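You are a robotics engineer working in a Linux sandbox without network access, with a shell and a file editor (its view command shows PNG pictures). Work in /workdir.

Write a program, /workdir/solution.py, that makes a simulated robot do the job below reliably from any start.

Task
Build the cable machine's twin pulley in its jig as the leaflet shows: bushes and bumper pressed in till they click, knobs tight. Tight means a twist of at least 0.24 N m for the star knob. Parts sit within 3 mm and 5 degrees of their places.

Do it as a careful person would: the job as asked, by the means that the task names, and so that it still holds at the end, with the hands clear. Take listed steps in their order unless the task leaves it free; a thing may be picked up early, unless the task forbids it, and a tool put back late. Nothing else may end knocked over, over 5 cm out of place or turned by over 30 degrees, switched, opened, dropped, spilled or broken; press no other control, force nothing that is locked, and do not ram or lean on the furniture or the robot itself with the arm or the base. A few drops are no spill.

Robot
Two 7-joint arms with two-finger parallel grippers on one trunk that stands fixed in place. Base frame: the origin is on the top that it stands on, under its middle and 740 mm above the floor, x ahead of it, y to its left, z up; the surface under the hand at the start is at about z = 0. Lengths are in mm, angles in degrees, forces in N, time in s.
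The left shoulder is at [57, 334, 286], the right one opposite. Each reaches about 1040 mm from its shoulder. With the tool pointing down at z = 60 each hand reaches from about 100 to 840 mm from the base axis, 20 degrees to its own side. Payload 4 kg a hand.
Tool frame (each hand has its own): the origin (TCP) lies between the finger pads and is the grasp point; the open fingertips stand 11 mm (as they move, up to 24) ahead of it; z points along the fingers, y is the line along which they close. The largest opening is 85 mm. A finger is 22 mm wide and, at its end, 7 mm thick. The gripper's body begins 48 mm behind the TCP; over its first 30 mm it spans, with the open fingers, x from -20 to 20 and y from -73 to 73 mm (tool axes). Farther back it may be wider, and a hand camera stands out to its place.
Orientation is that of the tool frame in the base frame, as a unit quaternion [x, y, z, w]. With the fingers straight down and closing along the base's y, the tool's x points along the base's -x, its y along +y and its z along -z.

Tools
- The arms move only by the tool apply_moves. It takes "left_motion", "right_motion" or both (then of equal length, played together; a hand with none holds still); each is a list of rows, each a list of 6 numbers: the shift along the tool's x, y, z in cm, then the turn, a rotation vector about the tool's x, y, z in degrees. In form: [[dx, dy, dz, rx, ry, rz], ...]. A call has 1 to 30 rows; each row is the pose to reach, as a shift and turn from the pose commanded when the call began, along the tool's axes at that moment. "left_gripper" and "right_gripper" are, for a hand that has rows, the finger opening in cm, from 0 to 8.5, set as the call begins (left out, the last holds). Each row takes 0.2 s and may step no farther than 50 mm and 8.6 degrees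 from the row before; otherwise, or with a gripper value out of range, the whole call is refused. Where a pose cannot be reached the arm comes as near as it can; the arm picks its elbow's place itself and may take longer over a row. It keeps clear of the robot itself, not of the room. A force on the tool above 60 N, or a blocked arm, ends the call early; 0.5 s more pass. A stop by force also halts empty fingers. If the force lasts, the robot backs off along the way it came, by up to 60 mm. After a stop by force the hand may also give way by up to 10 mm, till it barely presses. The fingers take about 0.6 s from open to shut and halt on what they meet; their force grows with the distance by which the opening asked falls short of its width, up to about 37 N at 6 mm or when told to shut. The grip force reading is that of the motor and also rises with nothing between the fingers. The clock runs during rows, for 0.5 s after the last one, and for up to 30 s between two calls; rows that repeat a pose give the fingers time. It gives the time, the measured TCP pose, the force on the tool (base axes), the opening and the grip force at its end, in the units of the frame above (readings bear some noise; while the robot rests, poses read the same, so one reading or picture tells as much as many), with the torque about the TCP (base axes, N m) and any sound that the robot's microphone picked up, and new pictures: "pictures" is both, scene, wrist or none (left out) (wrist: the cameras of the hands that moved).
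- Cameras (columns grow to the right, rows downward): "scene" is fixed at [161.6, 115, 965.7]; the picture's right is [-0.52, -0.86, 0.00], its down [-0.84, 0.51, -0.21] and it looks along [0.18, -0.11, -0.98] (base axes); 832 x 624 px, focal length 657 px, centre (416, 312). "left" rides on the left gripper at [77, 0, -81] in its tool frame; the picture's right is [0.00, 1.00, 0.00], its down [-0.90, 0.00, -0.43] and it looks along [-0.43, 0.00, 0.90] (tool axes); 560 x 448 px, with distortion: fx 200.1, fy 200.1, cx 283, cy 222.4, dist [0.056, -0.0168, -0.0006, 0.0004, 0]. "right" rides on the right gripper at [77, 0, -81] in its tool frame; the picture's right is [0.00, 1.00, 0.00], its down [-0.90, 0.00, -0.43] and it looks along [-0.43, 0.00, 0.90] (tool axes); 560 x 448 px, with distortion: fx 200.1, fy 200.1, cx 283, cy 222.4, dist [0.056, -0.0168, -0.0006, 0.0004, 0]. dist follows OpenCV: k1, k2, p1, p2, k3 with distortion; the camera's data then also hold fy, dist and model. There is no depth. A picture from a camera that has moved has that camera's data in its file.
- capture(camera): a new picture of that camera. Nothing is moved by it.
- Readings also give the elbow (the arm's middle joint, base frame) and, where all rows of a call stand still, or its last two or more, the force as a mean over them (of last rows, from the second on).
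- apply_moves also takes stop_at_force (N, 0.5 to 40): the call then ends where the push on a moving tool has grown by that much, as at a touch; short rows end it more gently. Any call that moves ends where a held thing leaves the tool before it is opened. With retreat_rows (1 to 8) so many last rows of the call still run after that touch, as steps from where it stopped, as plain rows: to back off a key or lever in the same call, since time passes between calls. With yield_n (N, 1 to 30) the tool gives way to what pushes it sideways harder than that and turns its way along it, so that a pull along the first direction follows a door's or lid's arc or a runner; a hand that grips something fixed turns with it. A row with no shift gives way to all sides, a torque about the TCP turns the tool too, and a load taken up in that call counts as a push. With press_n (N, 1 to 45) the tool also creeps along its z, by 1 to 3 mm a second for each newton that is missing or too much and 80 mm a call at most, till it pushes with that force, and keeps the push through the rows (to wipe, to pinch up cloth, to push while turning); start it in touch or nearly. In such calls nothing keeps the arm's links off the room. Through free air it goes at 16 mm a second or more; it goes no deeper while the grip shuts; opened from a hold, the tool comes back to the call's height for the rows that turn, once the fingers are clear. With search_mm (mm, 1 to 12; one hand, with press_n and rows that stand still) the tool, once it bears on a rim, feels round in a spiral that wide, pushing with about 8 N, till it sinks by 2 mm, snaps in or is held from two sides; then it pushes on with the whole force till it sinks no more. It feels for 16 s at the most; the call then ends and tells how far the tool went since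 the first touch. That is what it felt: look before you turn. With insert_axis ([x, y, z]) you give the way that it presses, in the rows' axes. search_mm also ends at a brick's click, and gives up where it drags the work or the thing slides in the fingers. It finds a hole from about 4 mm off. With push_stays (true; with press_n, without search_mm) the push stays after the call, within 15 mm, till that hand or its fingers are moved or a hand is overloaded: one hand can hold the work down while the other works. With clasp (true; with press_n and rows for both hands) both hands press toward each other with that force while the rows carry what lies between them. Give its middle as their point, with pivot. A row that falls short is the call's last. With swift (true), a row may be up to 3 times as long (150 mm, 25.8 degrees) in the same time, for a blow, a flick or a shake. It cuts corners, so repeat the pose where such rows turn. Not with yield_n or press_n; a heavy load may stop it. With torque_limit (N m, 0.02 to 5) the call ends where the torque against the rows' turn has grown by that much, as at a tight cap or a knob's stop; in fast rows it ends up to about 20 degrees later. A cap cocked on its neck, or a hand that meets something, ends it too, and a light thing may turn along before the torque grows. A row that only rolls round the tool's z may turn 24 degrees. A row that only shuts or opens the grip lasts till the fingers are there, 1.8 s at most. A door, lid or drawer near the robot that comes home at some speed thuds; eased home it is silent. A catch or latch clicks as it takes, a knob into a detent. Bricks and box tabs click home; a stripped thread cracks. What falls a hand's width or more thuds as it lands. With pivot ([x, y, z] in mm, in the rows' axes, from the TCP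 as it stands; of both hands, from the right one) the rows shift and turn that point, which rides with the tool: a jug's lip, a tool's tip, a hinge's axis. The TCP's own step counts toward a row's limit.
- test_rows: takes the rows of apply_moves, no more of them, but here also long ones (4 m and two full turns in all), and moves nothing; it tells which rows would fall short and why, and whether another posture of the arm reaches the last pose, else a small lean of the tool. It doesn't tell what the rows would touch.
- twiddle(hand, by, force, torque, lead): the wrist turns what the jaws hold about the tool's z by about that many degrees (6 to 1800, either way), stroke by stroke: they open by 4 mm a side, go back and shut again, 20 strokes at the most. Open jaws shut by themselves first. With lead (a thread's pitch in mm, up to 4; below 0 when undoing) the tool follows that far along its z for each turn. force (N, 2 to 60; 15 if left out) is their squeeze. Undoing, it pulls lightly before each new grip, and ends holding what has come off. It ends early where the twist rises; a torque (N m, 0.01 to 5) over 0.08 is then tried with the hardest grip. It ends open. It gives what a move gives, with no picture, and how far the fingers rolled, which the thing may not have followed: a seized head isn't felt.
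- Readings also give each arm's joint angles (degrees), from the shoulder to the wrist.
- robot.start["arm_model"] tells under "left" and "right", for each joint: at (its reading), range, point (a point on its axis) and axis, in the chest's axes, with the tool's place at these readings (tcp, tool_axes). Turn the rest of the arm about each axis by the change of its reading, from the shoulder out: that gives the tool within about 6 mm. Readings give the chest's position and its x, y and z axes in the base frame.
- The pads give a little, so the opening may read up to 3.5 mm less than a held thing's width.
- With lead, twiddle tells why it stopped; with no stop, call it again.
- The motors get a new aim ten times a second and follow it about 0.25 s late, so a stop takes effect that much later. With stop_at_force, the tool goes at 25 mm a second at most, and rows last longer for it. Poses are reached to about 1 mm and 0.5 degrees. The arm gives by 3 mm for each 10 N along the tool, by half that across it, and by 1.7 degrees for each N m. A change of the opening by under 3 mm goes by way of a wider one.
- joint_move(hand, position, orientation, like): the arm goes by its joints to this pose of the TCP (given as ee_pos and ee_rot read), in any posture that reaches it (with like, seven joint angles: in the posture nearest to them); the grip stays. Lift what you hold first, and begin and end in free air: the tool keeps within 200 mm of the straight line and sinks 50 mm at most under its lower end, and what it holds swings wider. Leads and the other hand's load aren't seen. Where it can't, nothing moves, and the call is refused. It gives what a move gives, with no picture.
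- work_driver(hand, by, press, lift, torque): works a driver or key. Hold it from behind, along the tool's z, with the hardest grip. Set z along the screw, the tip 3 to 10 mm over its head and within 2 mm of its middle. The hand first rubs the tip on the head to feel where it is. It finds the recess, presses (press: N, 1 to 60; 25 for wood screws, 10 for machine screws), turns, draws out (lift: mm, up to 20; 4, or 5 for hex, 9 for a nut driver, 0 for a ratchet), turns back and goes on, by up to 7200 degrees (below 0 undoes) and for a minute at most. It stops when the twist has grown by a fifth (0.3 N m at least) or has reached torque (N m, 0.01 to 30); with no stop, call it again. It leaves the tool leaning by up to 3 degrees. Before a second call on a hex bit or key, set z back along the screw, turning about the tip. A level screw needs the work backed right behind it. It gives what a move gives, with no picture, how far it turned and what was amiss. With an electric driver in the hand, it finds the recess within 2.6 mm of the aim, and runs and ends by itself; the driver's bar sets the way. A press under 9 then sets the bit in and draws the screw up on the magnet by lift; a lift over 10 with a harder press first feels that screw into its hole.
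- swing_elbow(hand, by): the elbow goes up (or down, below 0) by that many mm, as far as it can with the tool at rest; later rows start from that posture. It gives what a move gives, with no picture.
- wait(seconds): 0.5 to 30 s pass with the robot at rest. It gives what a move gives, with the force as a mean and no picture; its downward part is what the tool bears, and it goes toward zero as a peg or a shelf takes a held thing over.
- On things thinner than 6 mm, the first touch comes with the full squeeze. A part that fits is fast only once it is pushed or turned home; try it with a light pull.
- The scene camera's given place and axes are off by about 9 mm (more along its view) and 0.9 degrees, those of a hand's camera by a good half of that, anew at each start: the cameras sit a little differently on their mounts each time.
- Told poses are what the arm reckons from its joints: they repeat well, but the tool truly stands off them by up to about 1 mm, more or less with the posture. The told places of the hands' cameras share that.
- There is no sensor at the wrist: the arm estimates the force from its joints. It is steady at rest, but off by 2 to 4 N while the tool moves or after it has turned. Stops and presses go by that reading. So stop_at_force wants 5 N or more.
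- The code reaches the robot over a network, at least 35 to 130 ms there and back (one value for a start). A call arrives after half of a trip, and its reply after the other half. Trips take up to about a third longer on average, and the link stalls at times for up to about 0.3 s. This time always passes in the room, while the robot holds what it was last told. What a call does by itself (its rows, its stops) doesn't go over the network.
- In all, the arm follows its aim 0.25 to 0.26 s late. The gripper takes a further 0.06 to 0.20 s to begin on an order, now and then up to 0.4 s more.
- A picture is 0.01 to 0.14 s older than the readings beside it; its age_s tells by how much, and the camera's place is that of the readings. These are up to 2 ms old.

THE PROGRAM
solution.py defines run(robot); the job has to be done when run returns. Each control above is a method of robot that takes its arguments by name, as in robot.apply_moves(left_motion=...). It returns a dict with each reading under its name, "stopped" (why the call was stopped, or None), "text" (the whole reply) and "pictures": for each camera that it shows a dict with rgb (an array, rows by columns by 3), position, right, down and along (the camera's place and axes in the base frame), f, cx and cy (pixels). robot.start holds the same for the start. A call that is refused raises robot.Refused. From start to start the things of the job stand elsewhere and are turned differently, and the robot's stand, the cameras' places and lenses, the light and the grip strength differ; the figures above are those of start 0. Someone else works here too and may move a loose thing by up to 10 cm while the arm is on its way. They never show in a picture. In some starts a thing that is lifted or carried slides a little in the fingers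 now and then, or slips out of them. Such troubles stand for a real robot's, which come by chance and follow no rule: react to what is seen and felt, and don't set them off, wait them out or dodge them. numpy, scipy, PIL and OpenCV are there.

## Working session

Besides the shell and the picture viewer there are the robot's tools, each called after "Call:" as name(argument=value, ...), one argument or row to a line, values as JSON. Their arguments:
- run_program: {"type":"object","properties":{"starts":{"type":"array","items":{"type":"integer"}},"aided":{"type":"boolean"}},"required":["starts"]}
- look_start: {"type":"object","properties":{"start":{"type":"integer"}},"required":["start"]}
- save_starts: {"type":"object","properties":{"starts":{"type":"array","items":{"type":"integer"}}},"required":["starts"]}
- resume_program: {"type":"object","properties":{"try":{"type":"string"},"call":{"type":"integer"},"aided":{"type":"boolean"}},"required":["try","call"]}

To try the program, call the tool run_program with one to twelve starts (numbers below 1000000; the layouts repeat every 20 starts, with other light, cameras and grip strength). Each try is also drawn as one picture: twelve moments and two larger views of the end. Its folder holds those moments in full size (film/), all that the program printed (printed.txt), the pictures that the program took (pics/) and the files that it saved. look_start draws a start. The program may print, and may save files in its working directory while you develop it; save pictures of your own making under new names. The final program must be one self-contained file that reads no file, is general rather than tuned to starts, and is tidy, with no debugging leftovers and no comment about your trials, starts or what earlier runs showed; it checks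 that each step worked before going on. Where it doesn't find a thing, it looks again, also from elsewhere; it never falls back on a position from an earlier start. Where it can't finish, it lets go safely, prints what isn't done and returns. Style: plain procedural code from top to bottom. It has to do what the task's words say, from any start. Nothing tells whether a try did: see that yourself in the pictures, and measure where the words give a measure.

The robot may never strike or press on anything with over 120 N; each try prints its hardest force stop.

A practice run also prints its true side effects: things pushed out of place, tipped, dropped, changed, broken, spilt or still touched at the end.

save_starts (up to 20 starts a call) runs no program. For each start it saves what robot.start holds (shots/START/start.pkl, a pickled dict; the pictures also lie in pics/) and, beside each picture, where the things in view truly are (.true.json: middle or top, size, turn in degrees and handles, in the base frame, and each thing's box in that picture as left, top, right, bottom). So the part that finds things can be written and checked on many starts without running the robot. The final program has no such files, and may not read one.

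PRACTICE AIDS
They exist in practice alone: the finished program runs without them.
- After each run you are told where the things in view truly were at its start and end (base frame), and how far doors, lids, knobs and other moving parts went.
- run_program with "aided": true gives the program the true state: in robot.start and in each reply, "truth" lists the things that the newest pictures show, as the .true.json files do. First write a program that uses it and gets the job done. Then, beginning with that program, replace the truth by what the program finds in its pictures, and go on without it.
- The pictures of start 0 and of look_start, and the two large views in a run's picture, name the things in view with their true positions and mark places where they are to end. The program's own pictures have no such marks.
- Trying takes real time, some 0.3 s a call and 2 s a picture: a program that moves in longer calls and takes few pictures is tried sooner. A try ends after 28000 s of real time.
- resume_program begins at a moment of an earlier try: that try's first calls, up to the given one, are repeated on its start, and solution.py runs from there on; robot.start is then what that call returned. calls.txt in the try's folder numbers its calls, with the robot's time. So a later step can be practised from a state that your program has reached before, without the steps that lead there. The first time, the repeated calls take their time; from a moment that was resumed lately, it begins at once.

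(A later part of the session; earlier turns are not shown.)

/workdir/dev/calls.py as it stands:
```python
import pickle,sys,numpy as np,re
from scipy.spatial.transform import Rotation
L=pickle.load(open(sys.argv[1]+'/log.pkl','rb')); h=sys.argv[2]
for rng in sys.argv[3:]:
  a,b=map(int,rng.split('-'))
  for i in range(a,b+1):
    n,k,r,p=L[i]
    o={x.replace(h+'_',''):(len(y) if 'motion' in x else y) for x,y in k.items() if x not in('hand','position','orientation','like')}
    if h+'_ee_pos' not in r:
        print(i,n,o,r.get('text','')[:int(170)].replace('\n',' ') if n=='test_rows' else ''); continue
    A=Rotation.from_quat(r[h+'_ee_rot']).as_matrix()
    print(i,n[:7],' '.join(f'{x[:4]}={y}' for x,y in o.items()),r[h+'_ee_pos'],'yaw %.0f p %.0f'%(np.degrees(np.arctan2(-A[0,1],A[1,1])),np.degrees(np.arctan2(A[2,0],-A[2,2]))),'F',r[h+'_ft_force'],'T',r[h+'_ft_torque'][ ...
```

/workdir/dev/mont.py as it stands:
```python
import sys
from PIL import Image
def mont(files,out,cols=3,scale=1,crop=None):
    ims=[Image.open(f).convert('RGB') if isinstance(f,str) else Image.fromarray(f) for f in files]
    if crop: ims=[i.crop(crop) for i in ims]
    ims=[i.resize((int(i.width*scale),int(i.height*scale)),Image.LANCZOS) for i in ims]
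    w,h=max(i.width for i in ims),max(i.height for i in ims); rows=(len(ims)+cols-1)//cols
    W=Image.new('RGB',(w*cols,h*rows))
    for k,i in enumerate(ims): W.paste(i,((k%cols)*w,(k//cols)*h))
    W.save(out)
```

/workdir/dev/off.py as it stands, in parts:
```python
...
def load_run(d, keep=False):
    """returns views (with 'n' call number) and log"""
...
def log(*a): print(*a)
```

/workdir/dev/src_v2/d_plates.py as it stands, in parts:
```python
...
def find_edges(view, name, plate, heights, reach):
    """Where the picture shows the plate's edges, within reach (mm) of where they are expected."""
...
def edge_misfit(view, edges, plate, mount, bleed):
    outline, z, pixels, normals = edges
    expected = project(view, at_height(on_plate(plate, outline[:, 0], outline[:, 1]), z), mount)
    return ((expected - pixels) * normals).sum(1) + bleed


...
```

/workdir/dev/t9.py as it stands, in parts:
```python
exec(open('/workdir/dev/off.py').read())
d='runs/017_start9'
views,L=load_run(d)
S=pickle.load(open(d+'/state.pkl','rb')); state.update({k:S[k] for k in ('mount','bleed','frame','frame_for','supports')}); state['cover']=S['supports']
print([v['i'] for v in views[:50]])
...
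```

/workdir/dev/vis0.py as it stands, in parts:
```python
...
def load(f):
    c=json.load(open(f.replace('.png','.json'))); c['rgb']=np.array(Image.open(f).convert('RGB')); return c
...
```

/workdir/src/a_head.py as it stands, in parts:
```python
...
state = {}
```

```bash
cd /workdir && sed -n '/==== cover/,/==== knob/p' runs/017_start17/log.txt | cut -c1-200 | head -20;  for s in 1 3; do echo "--- $s"; grep -vE "calib|stock|closed|  bears" runs/017_start$s/log.txt | sed 's/array//g; s/  */ /g' | cut -c1-250; done
```

```text
[286] ==== cover 0.0 430.2
[290] cover [486.1  59.2  89.9] None 12.0
[290] cover [486.1  59.2  89.9] [487.6  57.   90. ] 0.0
[301]   slide 10.0 0.19764401 -0.010710108 [375.3  57.9 113.8  90.    0.1] [-0.3 -0.  21.8] ([375.0, 61.0, 107.0], [104.0, 109.0], 0, -90.0)
[305]   lower 59.2 : the force on the tool changed by as much [  0.4  -0.1 -19.8  -0.2   0.1] 51.5
[306]   slide 5.0 0.17064364 0.05757522 [376.   58.3  81.   90.    0.1] [-0.3 -0.  21.8] ([376.0, 62.0, 74.0], [71.0, 76.0], 0, -90.0)
[307]   search 36.9 : it sank and bears again, or is held from [  0.    0.  -42.1  -0.8  -0.2] 51.5
[311]   seen [375.9  58.7  89.3] ([376.0, 59.0, 52.0], [49.0, 54.0], 0, -91.0)
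[312] after True
[312] ==== knob -46.0 464.0
--- 1
[0] START 1
[38] ==== knob 64.7
[40] plan right [ 391.5 -185.4 26.7 -86.1 0. ] 48 2
[42] look knob [ 391.5 -185.4] [ 391.2 -184.7] 0.88
[52] LOST knob [ 364.2 -161.6 116.7 -86.1 0.1] time_s: 91.4 | left_ee_pos: [340.1, 619.8, 364.4] | left_ee_rot: [0.866, -0.5, 0.001, 0.0] | left_ft_force: [-0.3, -0.5, -1.3] | left_mean force: [-0.19, -0.46, -1.18] | left_ft_torque: [-0.03, -0.03, -0
[53] DROP knob ([372.0, -27.0, 16.0], [0.0, 31.0], 90, -88.0)
[68] survey ['knob'] [[382.0, -26.0], [439.0, -403.0], [180.0, -379.0], [184.0, 164.0], [524.0, -630.0], [586.0, -631.0], [691.0, -620.0], [716.0, 393.0], [388.0, 509.0], [449.0, 543.0]]
[81] identify [381.9 -26.2] [(0.48, 'knob', ([1., 0., 0.])), (0.36, 'knob', ([1. , 0.2, 0. ])), (0.35, 'knob', ([-1., 0., 0.])), (0.28, 'knob', ([ 1. , -0.2, 0. ]))] [371.9 -28.2] ([372.0, -27.0, 16.0], [0.0, 31.0], 90, -88.0)
[83] plan right [ 387.3 -28.2 28.1 -180. -30. ] 48 2
[85] look knob [371.9 -28.2] [370.9 -27.2] 0.44
[95] put down [ 354.6 -213.7 25.1 -234.2 60. ] 2
[114] identify [ 362. -224.] [(0.58, 'knob', ([0., 0., 1.])), (0.46, 'knob', ([-0., -0., -1.])), (0.2, 'knob', ([-0.8, 0.6, 0. ])), (0.2, 'knob', ([-0.5, 0.9, 0. ]))] [ 361. -223.] ([362.0, -223.0, 9.0], [0.0, 18.0], 0, -143.0)
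[116] plan right [184.5 164.1 26.7 -90.4 0. ] 48 2
[118] look knob [184.5 164.1] [183.7 162.7] 0.9
[126] RECOVERED 204.6 ([184.0, 164.0, 9.0], [0.0, 18.0], 0, -108.0)
[127] put down [202.1 143.4 26.4 -84.9 0. ] 1
[133] ==== bumper 213.1
[137] plan left [ 193.5 -126.9 27. 92.5 0. ] 37 2
[139] look bumper [ 193.5 -126.9] [ 192.9 -126.1] 0.51
[149] HEARD heard: thud
[151] LOST bumper [ 192.5 -126.2 160.1 92.3 0.2] time_s: 241.9 | left_ee_pos: [192.2, -126.8, 158.8] | left_ee_rot: [0.721, -0.693, 0.0, 0.002] | left_ft_force: [0.1, 0.0, -0.1] | left_mean force: [0.08, -0.08, 0.04] | left_ft_torque: [0.09, -0.17, -
[152] DROP bumper ([193.0, -126.0, 9.0], [0.0, 18.0], 0, -72.0)
[167] survey ['bumper'] [[192.0, -127.0], [194.0, -126.0], [180.0, -379.0], [397.0, -480.0], [448.0, 222.0], [485.0, -478.0], [108.0, 338.0], [694.0, -236.0], [378.0, -633.0], [588.0, -550.0]]
[180] identify [ 192. -126.9] [(0.61, 'bumper', ([0., 0., 1.])), (0.4, 'bumper', ([-0., -0., -1.])), (0.3, 'bumper', ([-1. , 0.2, 0. ])), (0.3, 'bumper', ([1., 0., 0.]))] [ 193. -125.9] ([193.0, -126.0, 9.0], [0.0, 18.0], 0, -72.0)
[182] plan left [ 193. -125.9 27. 92.5 0. ] 37 2
[184] look bumper [ 193. -125.9] [ 192.5 -125.4] 0.53
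[192] RECOVERED 309.5 ([192.0, -126.0, 10.0], [0.0, 19.0], 1, -72.0)
[193] put down [ 186. -127.7 26.6 99.6 0. ] 2
[201] ==== guard 319.1
[203] plan left [102.3 -24.9 45. 162.5 -25. ] 31.5 2
[205] look guard [ 97.5 -23.4] [ 98.7 -22.7] 0.73
[213] put down [218. -68.9 44.6 90. -25. ] 2
[224] plan left [218. -64. 44.7 90. 0. ] 31.5 2
[226] look guard [218. -64.] [217.1 -65.1] 0.73
[236] HEARD heard: thud
[238] LOST guard [217. -64.8 160.4 90.4 0.2] time_s: 359.5 | left_ee_pos: [216.7, -65.4, 159.1] | left_ee_rot: [0.71, -0.705, 0.0, 0.002] | left_ft_force: [-1.3, 0.1, 0.7] | left_mean force: [-1.11, 0.03, 0.7] | left_ft_torque: [-0.01, -0.2, -0.05] |
[239] DROP guard ([241.0, -63.0, 8.0], [-2.0, 18.0], 90, -64.0)
[254] survey ['guard'] [[240.0, -64.0], [134.0, 200.0], [181.0, -379.0], [448.0, 222.0], [107.0, 336.0], [398.0, -482.0], [486.0, -476.0], [693.0, -236.0], [637.0, 294.0], [377.0, -630.0]]
[267] identify [239.8 -63.8] [(0.52, 'guard', ([0.9, 0.5, 0. ])), (0.5, 'guard', ([0.9, 0.3, 0. ])), (0.3, 'guard', ([0.8, 0.6, 0. ])), (0.29, 'guard', ([1. , 0.2, 0. ]))] [240.8 -62.8] ([241.0, -63.0, 8.0], [-2.0, 18.0], 90, -64.0)
[269] plan left [240.8 -62.8 26.7 30. 0. ] 31.5 2
[271] look guard [240.8 -62.8] [239.8 -62.8] 0.49
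[280] put down [217.9 -64.1 25.8 218. 0. ] 2
[299] identify [218. -64.] [(0.57, 'guard', ([0.8, 0.6, 0. ])), (0.42, 'guard', ([0.9, 0.5, 0. ])), (0.36, 'guard', ([0.6, 0.8, 0. ])), (0.28, 'guard', ([0.9, 0.3, 0. ]))] [216. -66.] ([217.0, -66.0, 8.0], [-2.0, 18.0], 90, 128.0)
[301] plan left [216. -66. 26.7 40. 0. ] 31.5 2
[303] look guard [216. -66.] [216. -65.] 0.59
[312] put down [217.8 -64.2 26.9 218. 0. ] 1
[331] identify [218. -64.] [(0.55, 'guard', ([0.8, 0.6, 0. ])), (0.43, 'guard', ([0.9, 0.5, 0. ])), (0.35, 'guard', ([0.6, 0.8, 0. ])), (0.27, 'guard', ([0.9, 0.3, 0. ]))] [217. -65.] ([218.0, -65.0, 8.0], [-2.0, 18.0], 90, -52.0)
[333] plan left [217. -65. 26.7 40. 0. ] 31.5 2
[335] look guard [217. -65.] [217. -64.] 0.58
[344] put down [217.9 -64.1 27.1 218. 0. ] 1
[363] identify [218. -64.] [(0.56, 'guard', ([0.8, 0.6, 0. ])), (0.43, 'guard', ([0.9, 0.5, 0. ])), (0.37, 'guard', ([0.6, 0.8, 0. ])), (0.28, 'guard', ([0.9, 0.3, 0. ]))] [218. -65.] ([218.0, -66.0, 8.0], [-2.0, 18.0], 90, 128.0)
[365] plan left [218. -65. 26.7 40. 0. ] 31.5 2
[367] look guard [218. -65.] [217. -65.] 0.58
[376] put down [218.3 -63.8 26.9 218. 0. ] 1
[395] identify [218. -64.] [(0.56, 'guard', ([0.8, 0.6, 0. ])), (0.43, 'guard', ([0.9, 0.5, 0. ])), (0.35, 'guard', ([0.6, 0.8, 0. ])), (0.28, 'guard', ([0.9, 0.3, 0. ]))] [218. -65.] ([218.0, -65.0, 8.0], [-2.0, 18.0], 90, -52.0)
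[397] plan left [218. -65. 26.7 40. 0. ] 31.5 2
[399] look guard [218. -65.] [217. -65.] 0.57
[408] put down [217.7 -64.3 26.8 218. 0. ] 1
[427] identify [218. -64.] [(0.56, 'guard', ([0.8, 0.6, 0. ])), (0.41, 'guard', ([0.9, 0.5, 0. ])), (0.37, 'guard', ([0.6, 0.8, 0. ])), (0.27, 'guard', ([0.9, 0.3, 0. ]))] [216. -65.] ([217.0, -66.0, 8.0], [-2.0, 18.0], 90, 128.0)
[429] plan left [216. -65. 26.7 40. 0. ] 31.5 2
[431] look guard [216. -65.] [216. -65.] 0.59
[440] put down [217.7 -64.2 27. 218. 0. ] 1
[459] identify [218. -64.] [(0.56, 'guard', ([0.8, 0.6, 0. ])), (0.43, 'guard', ([0.9, 0.5, 0. ])), (0.35, 'guard', ([0.6, 0.8, 0. ])), (0.27, 'guard', ([0.9, 0.3, 0. ]))] [217. -65.] ([218.0, -65.0, 8.0], [-2.0, 18.0], 90, -52.0)
[461] plan left [217. -65. 26.7 40. 0. ] 31.5 2
[463] look guard [217. -65.] [217. -64.] 0.58
[472] put down [218. -64. 26.7 218. 0. ] 1
[491] identify [218. -64.] [(0.57, 'guard', ([0.8, 0.6, 0. ])), (0.41, 'guard', ([0.9, 0.5, 0. ])), (0.36, 'guard', ([0.6, 0.8, 0. ])), (0.27, 'guard', ([0.9, 0.3, 0. ]))] [218. -65.] ([218.0, -65.0, 8.0], [-2.0, 18.0], 90, 128.0)
[493] plan left [218. -65. 26.7 40. 0. ] 31.5 2
[495] look guard [218. -65.] [218. -64.] 0.58
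[504] put down [217.9 -64.1 26.9 218. 0. ] 1
[522] identify [218. -64.] [(0.57, 'guard', ([0.8, 0.6, 0. ])), (0.42, 'guard', ([0.9, 0.5, 0. ])), (0.37, 'guard', ([0.6, 0.8, 0. ])), (0.27, 'guard', ([0.9, 0.3, 0. ]))] [217. -65.] ([218.0, -65.0, 8.0], [-2.0, 18.0], 90, -51.0)
[524] plan left [217. -65. 26.7 40. 0. ] 31.5 2
[526] look guard [217. -65.] [217. -65.] 0.59
[533] put down [218.2 -63.9 26.6 218. 0. ] 1
[552] identify [218. -64.] [(0.57, 'guard', ([0.8, 0.6, 0. ])), (0.42, 'guard', ([0.9, 0.5, 0. ])), (0.36, 'guard', ([0.6, 0.8, 0. ])), (0.28, 'guard', ([0.9, 0.3, 0. ]))] [217. -65.] ([218.0, -66.0, 8.0], [-2.0, 18.0], 90, 128.0)
[554] plan left [217. -65. 26.7 40. 0. ] 31.5 2
[556] look guard [217. -65.] [217. -65.] 0.58
[565] put down [218. -64. 26.8 218. 0. ] 1
[584] identify [218. -64.] [(0.57, 'guard', ([0.8, 0.6, 0. ])), (0.43, 'guard', ([0.9, 0.5, 0. ])), (0.35, 'guard', ([0.6, 0.8, 0. ])), (0.28, 'guard', ([0.9, 0.3, 0. ]))] [217. -65.] ([218.0, -65.0, 8.0], [-2.0, 18.0], 90, -52.0)
[586] plan left [217. -65. 26.7 40. 0. ] 31.5 2
[588] look guard [217. -65.] [217. -65.] 0.58
[597] put down [217.5 -64.4 26.2 218. 0. ] 2
[616] identify [218. -64.] [(0.56, 'guard', ([0.8, 0.6, 0. ])), (0.43, 'guard', ([0.9, 0.5, 0. ])), (0.36, 'guard', ([0.6, 0.8, 0. ])), (0.28, 'guard', ([0.9, 0.3, 0. ]))] [217. -65.] ([218.0, -66.0, 8.0], [-2.0, 18.0], 90, 128.0)
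[618] plan left [217. -65. 26.7 40. 0. ] 31.5 2
[620] look guard [217. -65.] [217. -65.] 0.57
[629] put down [218.8 -63.4 26.5 218. 0. ] 1
[648] identify [218. -64.] [(0.57, 'guard', ([0.8, 0.6, 0. ])), (0.42, 'guard', ([0.9, 0.5, 0. ])), (0.35, 'guard', ([0.6, 0.8, 0. ])), (0.27, 'guard', ([0.9, 0.3, 0. ]))] [215. -63.] ([215.0, -63.0, 8.0], [-2.0, 18.0], 90, 128.0)
[648] FAILED the guard can't be picked up
--- 3
[0] START 3
[38] ==== bush 64.5
[40] plan right [255. 203. 34.4 -88.2 0. ] 40 2
[42] look bush [255. 203.] [254.2 201.6] 0.85
[55] LOST bush [253.6 202.1 159.5 -88.1 0. ] time_s: 95.5 | left_ee_pos: [340.0, 619.7, 364.9] | left_ee_rot: [0.866, -0.501, -0.001, 0.0] | left_ft_force: [-3.3, 4.2, 2.0] | left_mean force: [-3.22, 4.42, 1.41] | left_ft_torque: [-0.45, -0.42, 0.4] 
[56] DROP bush ([245.0, 184.0, 11.0], [-3.0, 25.0], 80, 0.0)
[71] survey ['bush'] [[247.0, 185.0], [262.0, -122.0], [437.0, 563.0], [246.0, -316.0], [414.0, -401.0], [699.0, -625.0], [765.0, -629.0]]
[84] identify [247. 185.4] [(0.4, 'bush', ([-0. , -1. , 0.2])), (0.28, 'bush', ([ 0.2, -1. , 0.2])), (0.25, 'bush', ([-0.2, -1. , 0.2])), (0.2, 'bush', ([ 1. , -0.2, 0.2]))] [245. 182.4] ([245.0, 184.0, 11.0], [-3.0, 25.0], 80, 0.0)
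[88] plan left [245. 167.5 28.6 90. -30. ] 40 2
[90] look bush [245. 182.4] [245. 183.4] 0.59
[100] put down [212.4 42.6 32.2 45.6 50. ] 2
[121] identify [202. 32.] [(0.62, 'bush', ([0., 0., 1.])), (0.3, 'bush', ([-0., -0., -1.])), (0.19, 'bush', ([ 0.9, -0.3, 0.2])), (0.18, 'bush', ([-0.2, 1. , 0.2]))] [201. 31.] ([202.0, 32.0, 14.0], [0.0, 28.0], 0, -50.0)
[123] plan right [201. 31. 34.4 -89.5 0. ] 40 2
[125] look bush [201. 31.] [201. 30.5] 0.85
[131] grasp failed time_s: 230.0 | left_ee_pos: [340.0, 619.8, 364.6] | left_ee_rot: [0.866, -0.501, 0.001, 0.0] | left_ft_force: [0.5, 3.9, 2.1] | left_ft_torque: [-0.28, 0.34, 0.21] | left_opening: 36.5 | left_finger_force: 0.0 | left_joint angles:
[135] plan right [201. 30.5 34.4 -89.6 0. ] 40 1
[137] look bush [201. 30.5] [181.8 11.3] 0.0
[137] moved [([157. , 92.5])]
[141] plan left [ 262.5 -122.5 34.4 92.2 0. ] 40 2
[143] look bush [ 262.5 -122.5] [ 264.2 -120.7] 0.76
[151] RECOVERED 258.4 ([263.0, -121.0, 14.0], [0.0, 28.0], 0, -153.0)
[152] put down [ 234. -144. 33.8 88.3 0. ] 2
[160] ==== knob 268.7
[162] plan left [297. 60.5 26.7 21.3 0. ] 48 2
[164] look knob [297. 60.5] [297.2 61. ] 0.8
[174] LOST knob [261. 60.8 116.7 21.4 0.1] time_s: 285.2 | left_ee_pos: [260.5, 60.0, 116.1] | left_ee_rot: [-0.186, 0.983, 0.0, -0.001] | left_ft_force: [1.2, -1.7, -0.3] | left_mean force: [1.2, -1.41, -0.18] | left_ft_torque: [0.31, 0.2, -0.06] | 
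[175] DROP knob ([300.0, 73.0, 9.0], [0.0, 18.0], 0, 161.0)
[190] survey ['knob'] [[300.0, 73.0], [303.0, 75.0], [178.0, 107.0], [460.0, 230.0], [99.0, 359.0], [244.0, -318.0], [445.0, -411.0], [733.0, -215.0], [527.0, -423.0], [632.0, -498.0]]
[203] identify [300. 72.5] [(0.57, 'knob', ([0., 0., 1.])), (0.46, 'knob', ([-0., -0., -1.])), (0.2, 'knob', ([1. , 0.2, 0. ])), (0.2, 'knob', ([ 0.5, -0.9, 0. ]))] [300. 71.5] ([300.0, 73.0, 9.0], [0.0, 18.0], 0, 161.0)
[205] plan right [300. 71.5 26.7 -10.9 0. ] 48 2
[207] look knob [300. 71.5] [300.3 71.5] 0.84
[215] RECOVERED 351.6 ([300.0, 73.0, 9.0], [0.0, 18.0], 0, 162.0)
[216] put down [249.5 48.1 26.7 -14.8 0. ] 2
[224] ==== bumper 361.4
[226] plan right [ 424.5 -236.5 27. -63.1 0. ] 37 2
[228] look bumper [ 424.5 -236.5] [ 423.8 -236.4] 0.59
[238] HEARD heard: thud
[240] LOST bumper [ 423.9 -236.9 159.9 -63.5 0. ] time_s: 377.4 | left_ee_pos: [340.5, 620.0, 365.2] | left_ee_rot: [0.866, -0.501, 0.0, 0.001] | left_ft_force: [-3.1, 4.6, -1.1] | left_mean force: [-2.96, 4.21, -0.9] | left_ft_torque: [-0.43, -0.26,
[241] DROP bumper ([316.0, -234.0, 9.0], [0.0, 18.0], 180, -57.0)
[256] survey ['bumper'] [[318.0, -233.0], [314.0, -236.0], [414.0, -401.0], [699.0, -625.0], [765.0, -629.0]]
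[269] identify [ 317.7 -232.9] [(0.72, 'bumper', ([-0., -0., -1.])), (0.5, 'bumper', ([0., 0., 1.])), (0.33, 'bumper', ([-1., 0., 0.])), (0.33, 'bumper', ([1., 0., 0.]))] [ 316.7 -233.9] ([316.0, -234.0, 9.0], [0.0, 18.0], 180, -57.0)
[271] plan left [ 304. -227.3 28.8 -27.4 -30. ] 37 2
[274] look bumper [ 316.7 -233.9] [ 317.7 -233.9] 0.71
[284] put down [301.3 -92.5 24.7 80.4 60. ] 2
[302] identify [ 298. -112.] [(0.4, 'bumper', ([-0., -0., -1.])), (0.4, 'bumper', ([0., 0., 1.])), (0.38, 'bumper', ([-0.2, -1. , 0. ])), (0.38, 'bumper', ([1., 0., 0.]))] [ 298. -111.] ([297.0, -111.0, 11.0], [-4.0, 26.0], 87, -16.0)
[304] plan left [ 291.8 -123.9 28.8 64.4 -30. ] 37 2
[306] look bumper [ 298. -111.] [ 298. -110.] 0.39
[316] put down [301.4 -92.1 24.4 80.4 60. ] 2
[335] identify [ 298. -112.] [(0.63, 'bumper', ([0., 0., 1.])), (0.4, 'bumper', ([-0., -0., -1.])), (0.32, 'bumper', ([-0.2, 1. , 0. ])), (0.31, 'bumper', ([0., 1., 0.]))] [ 295. -109.] ([294.0, -110.0, 9.0], [0.0, 18.0], 0, -81.0)
[337] plan left [ 295. -109. 27. 88.2 0. ] 37 2
[339] look bumper [ 295. -109.] [ 294.6 -109.6] 0.56
[347] RECOVERED 550.1 ([293.0, -109.0, 10.0], [0.0, 19.0], 1, -79.0)
[348] put down [ 297.9 -111.2 27. 96.4 0. ] 2
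```

```bash
cd /workdir && for s in 2 5; do echo "--- $s"; grep -vE "calib|stock|closed|  bears" runs/017_start$s/log.txt | sed 's/array//g; s/  */ /g' | cut -c1-250; cat runs/017_start$s/printed.txt | tail -5; done
```

```text
--- 2
[0] START 2
[38] ==== bush 65.7
[40] plan right [258. 157.5 34.4 -82.2 0. ] 40 2
[42] look bush [258. 157.5] [257.4 154.4] 0.8
[50] LOST bush [257.2 154.3 124.8 -82.5 0.2] time_s: 91.3 | left_ee_pos: [340.5, 620.3, 365.2] | left_ee_rot: [0.865, -0.501, 0.0, 0.002] | left_ft_force: [0.8, -3.4, -2.0] | left_ft_torque: [0.38, 0.08, -0.08] | left_opening: 85.2 | left_finger_forc
[51] STOPPED stopped in row 1 (right hand): the held thing left the tool; the commanded pose is now the measured one
[65] survey ['bush', 'guard'] [[258.0, 173.0], [334.0, -67.0], [178.0, -160.0], [142.0, -282.0], [725.0, 368.0], [746.0, 331.0], [587.0, -290.0], [762.0, 398.0], [122.0, -632.0], [761.0, -610.0]]
[78] identify [257.9 172.5] [(0.44, 'bush', ([-0.3, 0.9, 0.2])), (0.32, 'bush', ([-0.5, 0.9, 0.2])), (0.25, 'bush', ([-0.2, 1. , 0.2])), (0.21, 'bush', ([-0.9, -0.3, 0.2]))] [257.9 166.5] ([258.0, 168.0, 11.0], [-3.0, 25.0], 80, -159.0)
[90] identify [334.5 -67.5] [(0.66, 'guard', ([0., 0., 1.])), (0.24, 'guard', ([1. , 0.2, 0. ])), (0.23, 'guard', ([0.9, 0.3, 0. ])), (0.2, 'guard', ([1., 0., 0.]))] [335.5 -64.5] ([336.0, -66.0, 20.0], [0.0, 39.0], 0, -46.0)
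[96] plan right [252.8 180.5 28.6 -70. -30. ] 40 2
[98] look bush [257.9 166.5] [256.9 166.5] 0.58
[108] put down [247.5 137.9 31.6 -24.3 50. ] 2
[126] identify [234. 144.] [(0.58, 'bush', ([0., 0., 1.])), (0.3, 'bush', ([-0., -0., -1.])), (0.18, 'bush', ([ 0.9, -0.5, 0.2])), (0.17, 'bush', ([ 1. , -0.2, 0.2]))] [234. 144.] ([235.0, 146.0, 14.0], [0.0, 28.0], 0, -113.0)
[128] plan right [234. 144. 34.4 -88.3 0. ] 40 2
[130] look bush [234. 144.] [234.4 144.3] 0.81
[143] LOST bush [233.9 143.4 160.3 -88.6 0.2] time_s: 259.6 | left_ee_pos: [340.0, 620.0, 364.5] | left_ee_rot: [0.866, -0.5, 0.0, 0.0] | left_ft_force: [-0.2, -4.8, -0.5] | left_mean force: [-0.4, -4.85, -0.35] | left_ft_torque: [0.59, 0.0, -0.11] |
[144] DROP bush ([152.0, 96.0, 11.0], [-3.0, 25.0], 80, -96.0)
[159] survey ['bush'] [[154.0, 99.0], [541.0, 140.0], [662.0, 175.0], [142.0, -282.0], [730.0, 338.0], [587.0, -290.0], [734.0, 396.0], [761.0, -610.0]]
[172] identify [153.7 99. ] [(0.37, 'bush', ([ 1. , -0.2, 0.2])), (0.34, 'bush', ([1. , 0. , 0.2])), (0.21, 'bush', ([-0.3, -0.9, 0.2])), (0.19, 'bush', ([-0. , -1. , 0.2]))] [151.7 94. ] ([152.0, 96.0, 11.0], [-3.0, 25.0], 80, -96.0)
[174] plan right [151.7 94. 26.4 -10. 0. ] 32 2
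[176] look bush [151.7 94. ] [146.7 94. ] 0.0
[176] moved []
[191] survey ['bush', 'guard'] [[84.0, 111.0], [178.0, -162.0], [142.0, -282.0], [65.0, -281.0], [542.0, 139.0], [616.0, 149.0], [662.0, 176.0], [587.0, -291.0], [355.0, -484.0], [748.0, 370.0]]
[204] identify [ 84.1 111.3] [(0.35, 'bush', ([ 1. , -0.2, 0.2])), (0.3, 'bush', ([1. , 0. , 0.2])), (0.21, 'bush', ([-0.3, -0.9, 0.2])), (0.21, 'bush', ([-0.2, 1. , 0.2]))] [ 83.1 107.3] ([84.0, 109.0, 11.0], [-3.0, 25.0], 80, -98.0)
[234] identify [ 64.5 -280.9] [(-0.0, 'guard', ([0., 0., 1.])), (0.0, 'guard', ([1., 0., 0.])), (0.0, 'guard', ([1. , 0.2, 0. ])), (0.0, 'guard', ([0.9, 0.3, 0. ]))] [ 52.5 -292.9] ([180.0, -160.0, 20.0], [0.0, 39.0], 0, 67.0)
[244] identify [541.9 138.6] [(0.0, 'guard', ([0., 0., 1.])), (-0.0, 'guard', ([1., 0., 0.])), (-0.0, 'guard', ([1. , 0.2, 0. ])), (0.0, 'guard', ([0.9, 0.3, 0. ]))] [529.9 126.6] ([336.0, -66.0, 20.0], [0.0, 39.0], 0, -46.0)
Stopped: row 1 steps farther than a row can; nothing moved.
Not fitted: short spacer, short spacer, wheel, wheel, bush, bush, long spacer, guard, guard, cover, knob, knob, bumper.
--- 5
[0] START 5
[38] ==== long spacer 66.8
[42] plan left [448.5 135.2 44.7 91.1 0. ] 31.5 2
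[44] look long spacer [448.5 135.2] [449.2 135.4] 0.82
[56] LOST long spacer [449.1 135. 159.9 91.1 -0.1] time_s: 108.2 | left_ee_pos: [448.1, 135.0, 159.0] | left_ee_rot: [0.714, -0.7, -0.002, 0.001] | left_ft_force: [2.2, 1.3, 0.4] | left_mean force: [2.12, 1.32, 0.44] | left_ft_torque: [-0.34, 0.34, 0
[57] DROP long spacer ([428.0, 170.0, 8.0], [-2.0, 18.0], 90, -7.0)
[72] survey ['long spacer'] [[427.0, 173.0], [601.0, 223.0], [653.0, 249.0], [765.0, 246.0], [722.0, -225.0], [376.0, -556.0]]
[85] identify [427.2 173.2] [(0.34, 'long spacer', ([0.2, 1. , 0. ])), (0.28, 'long spacer', ([0., 1., 0.])), (0.25, 'long spacer', ([-0.2, 1. , 0. ])), (0.22, 'long spacer', ([0.3, 0.9, 0. ]))] [428.2 170.2] ([428.0, 170.0, 8.0], [-2.0, 18.0], 90, -
[87] plan left [429.8 179.4 28.9 260. -30. ] 31.5 2
[89] look long spacer [428.2 170.2] [427.2 169.2] 0.44
[99] put down [180.1 -97. 29. 182.6 60. ] 2
[118] identify [202. -96.] [(0.47, 'long spacer', ([0., 0., 1.])), (0.15, 'long spacer', ([0.2, 1. , 0. ])), (0.13, 'long spacer', ([0., 1., 0.])), (0.11, 'long spacer', ([1., 0., 0.]))] [200. -96.] ([200.0, -97.0, 20.0], [0.0, 39.0], 180, -11.0)
[120] plan left [200. -96. 44.7 86.4 0. ] 31.5 2
[122] look long spacer [200. -96.] [199.7 -97.1] 0.75
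[130] RECOVERED 222.5 ([199.0, -97.0, 20.0], [0.0, 39.0], 180, -11.0)
[131] put down [202. -96. 44.8 86.6 0. ] 1
[139] ==== knob 232.6
[143] plan right [234. 90.2 26.7 -90.6 0. ] 48 2
[145] look knob [234. 90.2] [233.3 89.8] 0.9
[155] LOST knob [216.3 58. 117.2 -90.4 0.1] time_s: 260.0 | left_ee_pos: [339.9, 620.0, 365.0] | left_ee_rot: [0.866, -0.501, -0.001, 0.0] | left_ft_force: [-1.6, 2.5, -0.6] | left_mean force: [-1.61, 2.51, -0.5] | left_ft_torque: [-0.35, -0.35, -0.0
[156] DROP knob None
[171] survey ['knob'] [[264.0, 53.0], [9.0, -52.0], [428.0, 248.0], [769.0, -277.0], [769.0, -351.0], [768.0, -545.0], [689.0, -637.0], [739.0, -619.0]]
[184] identify [263.7 52.9] [(0.54, 'knob', ([-0., -0., -1.])), (0.45, 'knob', ([0., 0., 1.])), (0.25, 'knob', ([1. , 0.2, 0. ])), (0.24, 'knob', ([1., 0., 0.]))] [268.7 49.9] None
[186] plan right [260.3 50. 28.1 -0.9 -30. ] 48 2
[188] look knob [268.7 49.9] [272.7 49.9] 0.5
[198] put down [251.1 136.3 24.9 -24.3 60. ] 2
[217] identify [234. 144.] [(0.43, 'knob', ([-0.9, 0.3, 0. ])), (0.42, 'knob', ([-0.9, 0.5, 0. ])), (0.33, 'knob', ([ 0.9, -0.3, 0. ])), (0.31, 'knob', ([ 0.9, -0.5, 0. ]))] [237. 137.] None
[219] plan right [222.5 142.3 28.1 -20. -30. ] 48 2
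[221] look knob [237. 137.] [238. 137.] 0.59
[231] put down [246. 138.6 23.8 -24.3 60. ] 2
[249] identify [234. 144.] [(0.57, 'knob', ([0., 0., 1.])), (0.49, 'knob', ([-0., -0., -1.])), (0.22, 'knob', ([-1. , 0.2, 0. ])), (0.2, 'knob', ([-1. , -0.2, 0. ]))] [234. 144.] None
[251] plan right [234. 144. 26.7 -88.3 0. ] 48 2
[253] look knob [234. 144.] [234.8 143.9] 0.9
[260] RECOVERED 449.3 None
[261] put down [234. 143.8 26.4 -88.3 0. ] 1
[269] ==== bush 459.0
[271] plan right [169.5 90.2 34.4 -90.9 0. ] 40 2
[273] look bush [169.5 90.2] [169.4 89.6] 0.86
[279] grasp failed time_s: 469.9 | left_ee_pos: [340.1, 620.4, 364.5] | left_ee_rot: [0.866, -0.501, 0.0, 0.001] | left_ft_force: [0.5, -0.3, -0.9] | left_ft_torque: [-0.02, -0.02, -0.04] | left_opening: 27.5 | left_finger_force: 0.1 | left_joint ang
[283] plan right [169.4 89.6 34.4 -90.9 0. ] 40 1
[285] look bush [169.4 89.6] [150.2 70.3] 0.0
[285] moved [([180.4, 5.6])]
[287] plan right [ 180.4 5.6 34.4 -128. 0. ] 40 2
[289] look bush [180.4 5.6] [181.1 5.1] 0.86
[299] HEARD heard: thud
[301] LOST bush [ 180.9 4.8 159.5 -127.8 -0.2] time_s: 491.0 | left_ee_pos: [340.1, 620.4, 364.5] | left_ee_rot: [0.866, -0.501, 0.0, 0.001] | left_ft_force: [-2.0, 2.2, 0.5] | left_mean force: [-2.0, 2.08, 0.58] | left_ft_torque: [-0.33, -0.27, -0.0
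[302] DROP bush None
[317] survey ['bush'] [[182.0, 6.0], [185.0, 11.0], [62.0, -278.0], [207.0, -324.0], [769.0, -276.0], [769.0, -351.0], [768.0, -545.0], [689.0, -637.0], [739.0, -619.0]]
[330] identify [181.5 6.2] [(0.63, 'bush', ([0., 0., 1.])), (0.3, 'bush', ([-0., -0., -1.])), (0.17, 'bush', ([ 0.8, -0.6, 0.2])), (0.15, 'bush', ([-0.6, -0.8, 0.2]))] [180.5 6.2] None
[332] plan right [ 180.5 6.2 34.4 -128. 0. ] 40 2
[334] look bush [180.5 6.2] [181. 6.] 0.85
[340] RECOVERED 557.5 None
[341] put down [ 186. 80. 34.6 -117.3 0. ] 1
Not fitted: short spacer, short spacer, wheel, wheel, bush, bush, long spacer, guard, guard, cover, knob, knob, bumper.
```

```bash
cd /workdir && J=J python3 dev/calls.py runs/017_start2 left 236-256 2>&1 | cut -c1-230; tail -8 runs/017_start2/calls.txt | cut -c1-300; J=J python3 dev/calls.py runs/017_start2 right 48-52 2>&1 | cut -c1-230
```

```text
236 test_rows {'motion': 5} every row is in reach
237 apply_m moti=20 grip=6.0 [539.6, 133.6, 126.7] yaw 47 p -1 F [-14.2, -1.3, 27.2] T -0.44 w 61.9  [-9, 50, -56, 89, 45, 63, 76]
238 capture {'camera': 'left'} 
239 test_rows {'motion': 7} every row is in reach
240 apply_m moti=24 grip=6.0 [543.7, 139.5, 99.8] yaw 138 p -1 F [-4.7, -6.3, 8.2] T -0.5 w 60.5  [2, 46, -35, 87, 30, 57, -4]
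241 capture {'camera': 'left'} 
242 test_rows {'motion': 6} every row is in reach
243 apply_m moti=24 grip=6.0 [539.4, 136.2, 123.4] yaw -132 p -0 F [-19.1, -1.6, 34.7] T -0.57 w 61.9  [10, 39, -18, 88, 13, 53, -80]
244 capture {'camera': 'left'} 
245 apply_m moti=2 [546.2, 139.6, 169.3] yaw -131 p -1 F [1.0, -2.8, -1.0] T -0.31 w 60.5  [12, 39, -16, 78, 11, 68, -79]
246 test_rows {'motion': 7} every row is in reach
247 apply_m moti=30 grip=6.0 [615.9, 143.8, 209.2] yaw 51 p -1 F [-13.8, 0.1, 34.8] T -0.32 w 63.1  [-5, 50, -54, 66, 40, 79, 86]
248 apply_m moti=4 [624.3, 144.6, 343.7] yaw 51 p 0 F [2.0, -4.2, -1.3] T -0.17 w 60.0  [8, 52, -49, 28, 39, 111, 98]
249 joint_m  [359.3, 220.4, 365.3] yaw 45 p 0 F [1.6, -2.2, 0.4] T -0.13 w 60.0  [-50, 9, -79, 94, 9, 85, 105]
250 joint_m  [359.6, 220.4, 365.5] yaw 45 p 0 F [0.3, -1.7, -1.1] T -0.1 w 60.0  [-49, 9, -79, 93, 9, 85, 105]
Traceback (most recent call last):
  File "/workdir/dev/calls.py", line 7, in <module>
    n,k,r,p=L[i]
            ~^^^
IndexError: list index out of range
243 420.6 s apply_moves
244 420.6 s capture
245 422.5 s apply_moves
246 422.8 s test_rows
247 429.4 s apply_moves
248 431.4 s apply_moves
249 435.0 s joint_move
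250 437.5 s joint_move
48 apply_m moti=2 grip=0.0 [256.7, 154.6, 33.4] yaw -82 p 0 F [-0.5, 0.2, 0.9] T 0.03 w 23.5  [45, 55, -40, 89, 42, 52, -2]
49 capture {'camera': 'right'} 
50 apply_m moti=4 [257.0, 155.2, 123.8] yaw -82 p 0 F [1.2, 0.1, -1.2] T -0.11 w 0.0  [43, 48, -46, 85, 36, 63, 2]
51 apply_m moti=6 [256.6, 155.9, 124.6] yaw -82 p 0 F [1.2, 0.3, 0.3] T 0.01 w 0.0 ): the held thing left the tool; the commanded  [43, 48, -45, 84, 36, 63, 2]
52 joint_m  [359.9, -220.2, 364.7] yaw -45 p -0 F [1.1, -0.4, 1.6] T -0.03 w 0.0  [-50, 10, -80, 94, 9, 84, 104]
```

```bash
cd /workdir; cat > dev/t17.py <<'E'
exec(open('/workdir/dev/off.py').read())
d='runs/017_start17'
views,L=load_run(d)
S=pickle.load(open(d+'/state.pkl','rb')); state.update({k:S[k] for k in ('mount','bleed','frame','frame_for','supports')}); state['cover']=S['supports']
v=[v for v in views if v['i']==290][0]
print([ (t['centre'],t['yaw']) for t in v['truth'] if 'cover' in t['name']], state['cover'], state['bleed'], state['mount'])
im=cv2.resize(v['rgb'],None,fx=2.5,fy=2.5,interpolation=cv2.INTER_CUBIC)
for und,col in ((12,(255,0,0)),(0,(0,0,255))):
    guess=state['cover']
    for reach in (14,8,4,2.5,2):
        edges=find_edges(v,'cover',guess,(und,und+5),reach)
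        fit=least_squares(lambda p: edge_misfit(v,edges,p,None,state['bleed'][v['hand']]['cover']),guess,loss='cauchy',f_scale=max(reach/6,0.4)); guess=fit.x
        print(und,reach,len(edges[0]),guess,np.median(np.abs(fit.fun)))
    for p in edges[2]: cv2.circle(im,tuple(((p+0.5)*2.5).astype(int).tolist()),1,col,-1)
Image.fromarray(im[200:1000]).save('v/m.png')
E
python3 dev/t17.py
```

```text
[([486.0, 60.0, 15.0], -90.0)] [486.09  59.22  89.95] {'left': {'frame': np.float64(0.015377607847303803), 'cover': np.float64(-0.4984288837415895)}, 'right': {'frame': np.float64(-0.34343774354832124), 'cover': np.float64(-0.546050243524547)}} {'left': array([-2.44,  3.34, 10.56,  0.22,  0.72,  0.21]), 'right': array([ 3.18,  5.91, -7.64,  0.03, -0.29,  0.07])}
12 14 111 [485.52  59.59  90.06] 0.6361154962350187
12 8 111 [485.53  59.5   90.06] 0.6485619495250374
12 4 111 [485.59  59.43  90.1 ] 0.6046919388428389
12 2.5 131 [485.94  59.44  90.05] 0.8818142382081864
12 2 131 [485.96  59.43  90.05] 0.8760189976833634
0 14 108 [485.43  57.14  90.1 ] 2.233848971083516
0 8 98 [487.16  56.97  89.98] 0.6968933904742749
0 4 99 [487.58  56.99  90.  ] 0.23712980513887888
0 2.5 106 [487.64  57.02  90.  ] 1.0595237150651127
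0 2 105 [487.65  57.02  90.01] 0.6884641341076576
```

View /workdir/v/m.png

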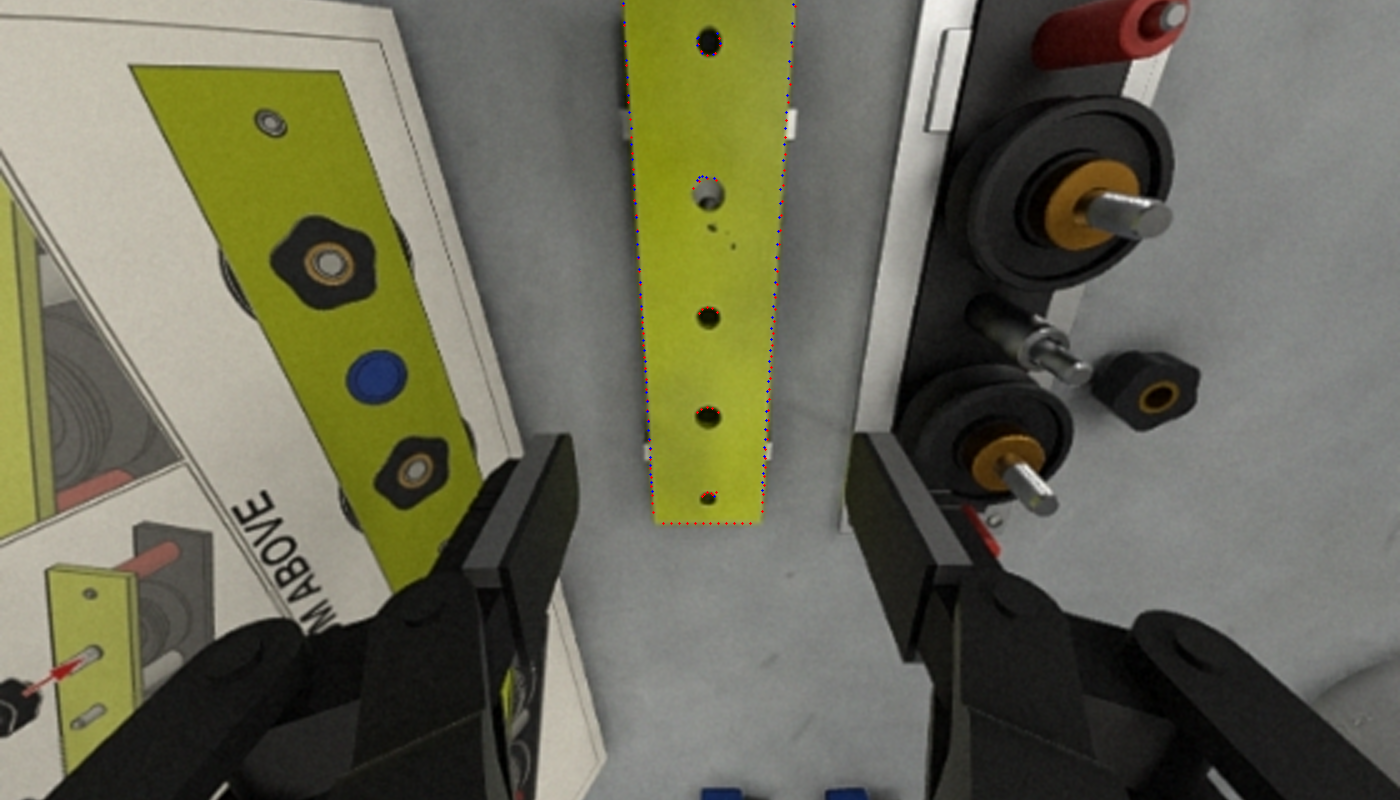

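```bash
cd /workdir && grep -h "^\[[0-9]*\] cover" runs/01[4-7]*/log.txt | cut -c1-100 | awk '{print}' | head -30; cat > dev/t_cover.py <<'E'
exec(open('/workdir/dev/off.py').read())
import re
def fit2(view,name,guess,heights,reaches):
    guess=np.r_[guess,state['bleed'][view['hand']][name]]; b0=guess[3]
    for reach in reaches:
        edges=find_edges(view,name,guess[:3],heights,reach)
        if len(edges[0])<25: return None,0
        fit=least_squares(lambda x: np.r_[edge_misfit(view,edges,x[:3],None,x[3]),x[3]-b0],guess,loss='cauchy',f_scale=max(reach/6,0.4)); guess=fit.x
    return guess,(int((np.abs(fit.fun)<1).sum()),len(fit.fun),round(float(np.median(np.abs(fit.fun))),2))
for d in sorted(glob.glob('runs/01[4-7]*')):
    T=open(d+'/log.txt').read()
    m=re.findall(r'^\[(\d+)\] cover',T,re.M)
    if not m: continue
    views,L=load_run(d)
    S=pickle.load(open(d+'/state.pkl','rb')); state.update({k:S[k] for k in ('mount','bleed','frame','frame_for','supports')})
    v=[v for v in views if v['i']==int(m[0])][0]
    tr=[ (t['centre'],t['yaw']) for t in v['truth'] if 'cover' in t['name']]
    print(d[5:],tr,*[fit2(v,'cover',S['supports'],(u,u+5),(14,8,4,2.5,2)) for u in (12,0)])
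E
python3 dev/t_cover.py 2>&1 | sed 's/array//g; s/  */ /g'
```

```text
[248] cover [490.4   7.8  89.9] [490.2   7.3  89.8]
[261] cover [486.  -40.8  90. ] [486.2 -40.9  89.9]
[276] cover [486.8  59.8  90. ] [485.2  59.8  90.1]
[346] cover [435.1 -90.4  90. ] [434.8 -90.2  90. ]
[273] cover [486.9  59.9  90. ] [484.3  59.8  90. ]
[266] cover [484.6 -39.1  90. ] [484.6 -39.1  90. ]
[457] cover [386.7 -40.1  90. ] [386.4 -40.9  90. ]
[257] cover [486.2  11.3  90. ] [487.1   9.3  90.1]
[403] cover [385.5 -42.   90.1] [386.3 -38.1  90.1]
[291] cover [ 487.  -139.3   90. ] [ 486.5 -139.1   89.9]
[332] cover [ 487.3 -139.    89.9] [ 487.1 -138.9   90. ]
[333] cover [435.8  10.2  89.9] [437.   10.   89.9]
[215] cover [435.5   9.4  90. ] [435.1   9.2  90.1]
[259] cover [486.8  59.9  90. ] [485.6  59.6  89.9]
[370] cover [486.1  59.3  90. ] [486.1  59.7  90. ]
[244] cover [385.4 -42.   90.1] [385.2 -41.4  90.1]
[244] cover [485.8  58.4  90. ] [487.   60.6  90.1]
[230] cover [487.1  59.1  89.9] [485.1  59.1  90.2]
[300] cover [434.5 -39.4  90. ] [435.7 -39.1  89.9]
[358] cover [ 487.1 -139.2   90. ] [ 487.  -139.    90.1]
[258] cover [435.8  10.3  90. ] [437.  10.  90.]
[290] cover [486.1  59.2  89.9] None 12.0
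[290] cover [486.1  59.2  89.9] [487.6  57.   90. ] 0.0
[325] cover [386.7  11.4  89.9] [386.1  11.   90. ] 12.0
[286] cover [485.3  11.6  90. ] [485.   11.4  89.7] 12.0
[87] cover [386.6 -90.2  89.9] [387.  -90.3  89.8] 12.0
[122] cover [386.6 -60.2  89.9] [386.7 -60.5  90. ] 12.0
[454] cover [ 386.5 -120.2   89.9] [ 387.2 -120.3   90.3] 12.0
Traceback (most recent call last):
 File "/workdir/dev/t_cover.py", line 15, in <module>
 S=pickle.load(open(d+'/state.pkl','rb')); state.update({k:S[k] for k in ('mount','bleed','frame','frame_for','supports')})
 ~^^^
KeyError: 'supports'
```

```bash
cd /workdir && sed -i "s/state.update({k:S\[k\] for k in ('mount','bleed','frame','frame_for','supports')})/S.setdefault('supports',S['cover']); state.update({k:S[k] for k in ('mount','bleed','frame','frame_for','supports')})/" dev/t_cover.py && python3 dev/t_cover.py 2>&1 | sed 's/array//g; s/  */ /g; s/np.float64//g' | cut -c1-170
```

```text
014_start0 [([491.0, 7.0, 15.0], -90.0)] (([489.95, 7.44, 89.85, -0.12]), (134, 134, 0.14)) (([490.01, 6.86, 89.9 , 1.37]), (100, 108, 0.13))
014_start10 [([486.0, -40.0, 15.0], -90.0)] (([485.81, -41.02, 89.92, -0.11]), (134, 134, 0.08)) (([485.71, -39.92, 89.92, 1.48]), (96, 108, 0.18))
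014_start11 [([486.0, 60.0, 15.0], -90.0)] (([485.16, 59.88, 89.98, -0.08]), (134, 134, 0.12)) (([485.05, 59.2 , 89.97, 1.42]), (96, 106, 0.18))
014_start12 [([436.0, -90.0, 15.0], -90.0)] (([435.01, -90.39, 90.03, -0.14]), (134, 134, 0.13)) (([434.91, -89.63, 90.06, 1.32]), (102, 110, 0.15))
014_start13 [([486.0, 60.0, 15.0], -90.0)] (([484.76, 60. , 89.88, -0.09]), (134, 134, 0.1)) (([484.83, 59.3 , 89.94, 1.42]), (98, 106, 0.15))
014_start14 [([486.0, -40.0, 15.0], -90.0)] (([484.35, -39.19, 90.03, -0.13]), (134, 134, 0.11)) (([484.3 , -38.46, 90.02, 1.47]), (97, 111, 0.18))
014_start15 [([386.0, -40.0, 15.0], -90.0)] (([386.26, -40.66, 89.92, -0.11]), (134, 134, 0.16)) (([386.07, -41.41, 89.95, 1.37]), (100, 109, 0.19))
014_start16 [([486.0, 10.0, 15.0], -90.0)] (([486.92, 9.41, 90.04, -0.1 ]), (134, 134, 0.1)) (([487.02, 9.1 , 90.07, 1.42]), (98, 106, 0.18))
014_start2 [([386.0, -40.0, 15.0], -90.0)] (([385.98, -37.97, 90.16, -0.14]), (134, 134, 0.08)) (([386.08, -38.43, 90.16, 1.45]), (97, 108, 0.17))
014_start6 [([486.0, -140.0, 15.0], -90.0)] (([ 486.84, -139.33, 89.97, -0.08]), (134, 134, 0.08)) (([ 487. , -138.39, 89.99, 1.52]), (97, 109, 0.18))
014_start7 [([486.0, -140.0, 15.0], -90.0)] (([ 486.72, -139.12, 89.93, -0.1 ]), (134, 134, 0.07)) (([ 486.75, -137.98, 89.95, 1.59]), (97, 109, 0.16))
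014_start8 [([436.0, 10.0, 15.0], -90.0)] (([436.99, 10.19, 89.9 , -0.15]), (134, 134, 0.15)) (([436.77, 9.6 , 89.87, 1.4 ]), (101, 107, 0.16))
015_start1 [([436.0, 10.0, 15.0], -90.0)] (([435.06, 9.17, 90.04, -0.12]), (134, 134, 0.07)) (([435.02, 10.07, 90.03, 1.45]), (98, 109, 0.17))
015_start13 [([486.0, 60.0, 15.0], -90.0)] (([485.23, 59.81, 89.97, -0.13]), (134, 134, 0.11)) (([485.31, 59.08, 89.98, 1.35]), (97, 106, 0.15))
015_start17 [([486.0, 60.0, 15.0], -90.0)] (([485.75, 59.95, 89.97, -0.01]), (133, 133, 0.11)) (([485.6 , 58.7 , 89.99, 1.65]), (95, 104, 0.19))
015_start2 [([386.0, -40.0, 15.0], -90.0)] (([384.96, -41.59, 90.02, -0.16]), (130, 130, 0.09)) (([385.38, -40.95, 90.04, 1.41]), (97, 106, 0.13))
015_start3 [([486.0, 60.0, 15.0], -90.0)] (([486.85, 60.75, 90.02, -0.03]), (134, 134, 0.1)) (([487.06, 60.05, 90.06, 1.45]), (99, 107, 0.12))
015_start4 [([486.0, 60.0, 15.0], -90.0)] (([485.68, 59.36, 90.13, -0.13]), (134, 134, 0.09)) (([485.62, 58.61, 90.16, 1.53]), (97, 105, 0.19))
015_start5 [([436.0, -40.0, 15.0], -90.0)] (([435.58, -39.04, 89.93, -0.14]), (133, 133, 0.09)) (([435.79, -40.35, 89.91, 1.5 ]), (96, 106, 0.14))
015_start7 [([486.0, -140.0, 15.0], -90.0)] (([ 486.7 , -139.16, 89.94, -0.22]), (134, 134, 0.1)) (([ 486.65, -138.03, 89.98, 1.53]), (97, 109, 0.15))
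015_start8 [([436.0, 10.0, 15.0], -90.0)] (([437.04, 10.23, 89.86, -0.16]), (129, 129, 0.13)) (([436.76, 9.71, 89.85, 1.4 ]), (94, 105, 0.16))
017_start17 [([486.0, 60.0, 15.0], -90.0)] (([485.52, 59.82, 90.06, 0.2 ]), (133, 133, 0.1)) (([485.38, 58.45, 90.1 , 1.78]), (95, 104, 0.21))
017_start18 [([386.0, 10.0, 15.0], -90.0)] (([386.08, 10.9 , 90.04, -0.18]), (134, 134, 0.13)) (([386.16, 11.41, 90.05, 1.34]), (100, 112, 0.18))
017_start19 [([486.0, 10.0, 15.0], -90.0)] (([485.04, 11.12, 90. , -0.07]), (134, 134, 0.09)) (([484.9 , 12.13, 90.02, 1.37]), (97, 110, 0.16))
017_start9 [([386.0, -90.0, 15.0], -90.0)] (([387.02, -90.38, 89.84, -0.24]), (131, 134, 0.16)) (([386.94, -90.18, 89.88, 1.25]), (105, 110, 0.15))
```

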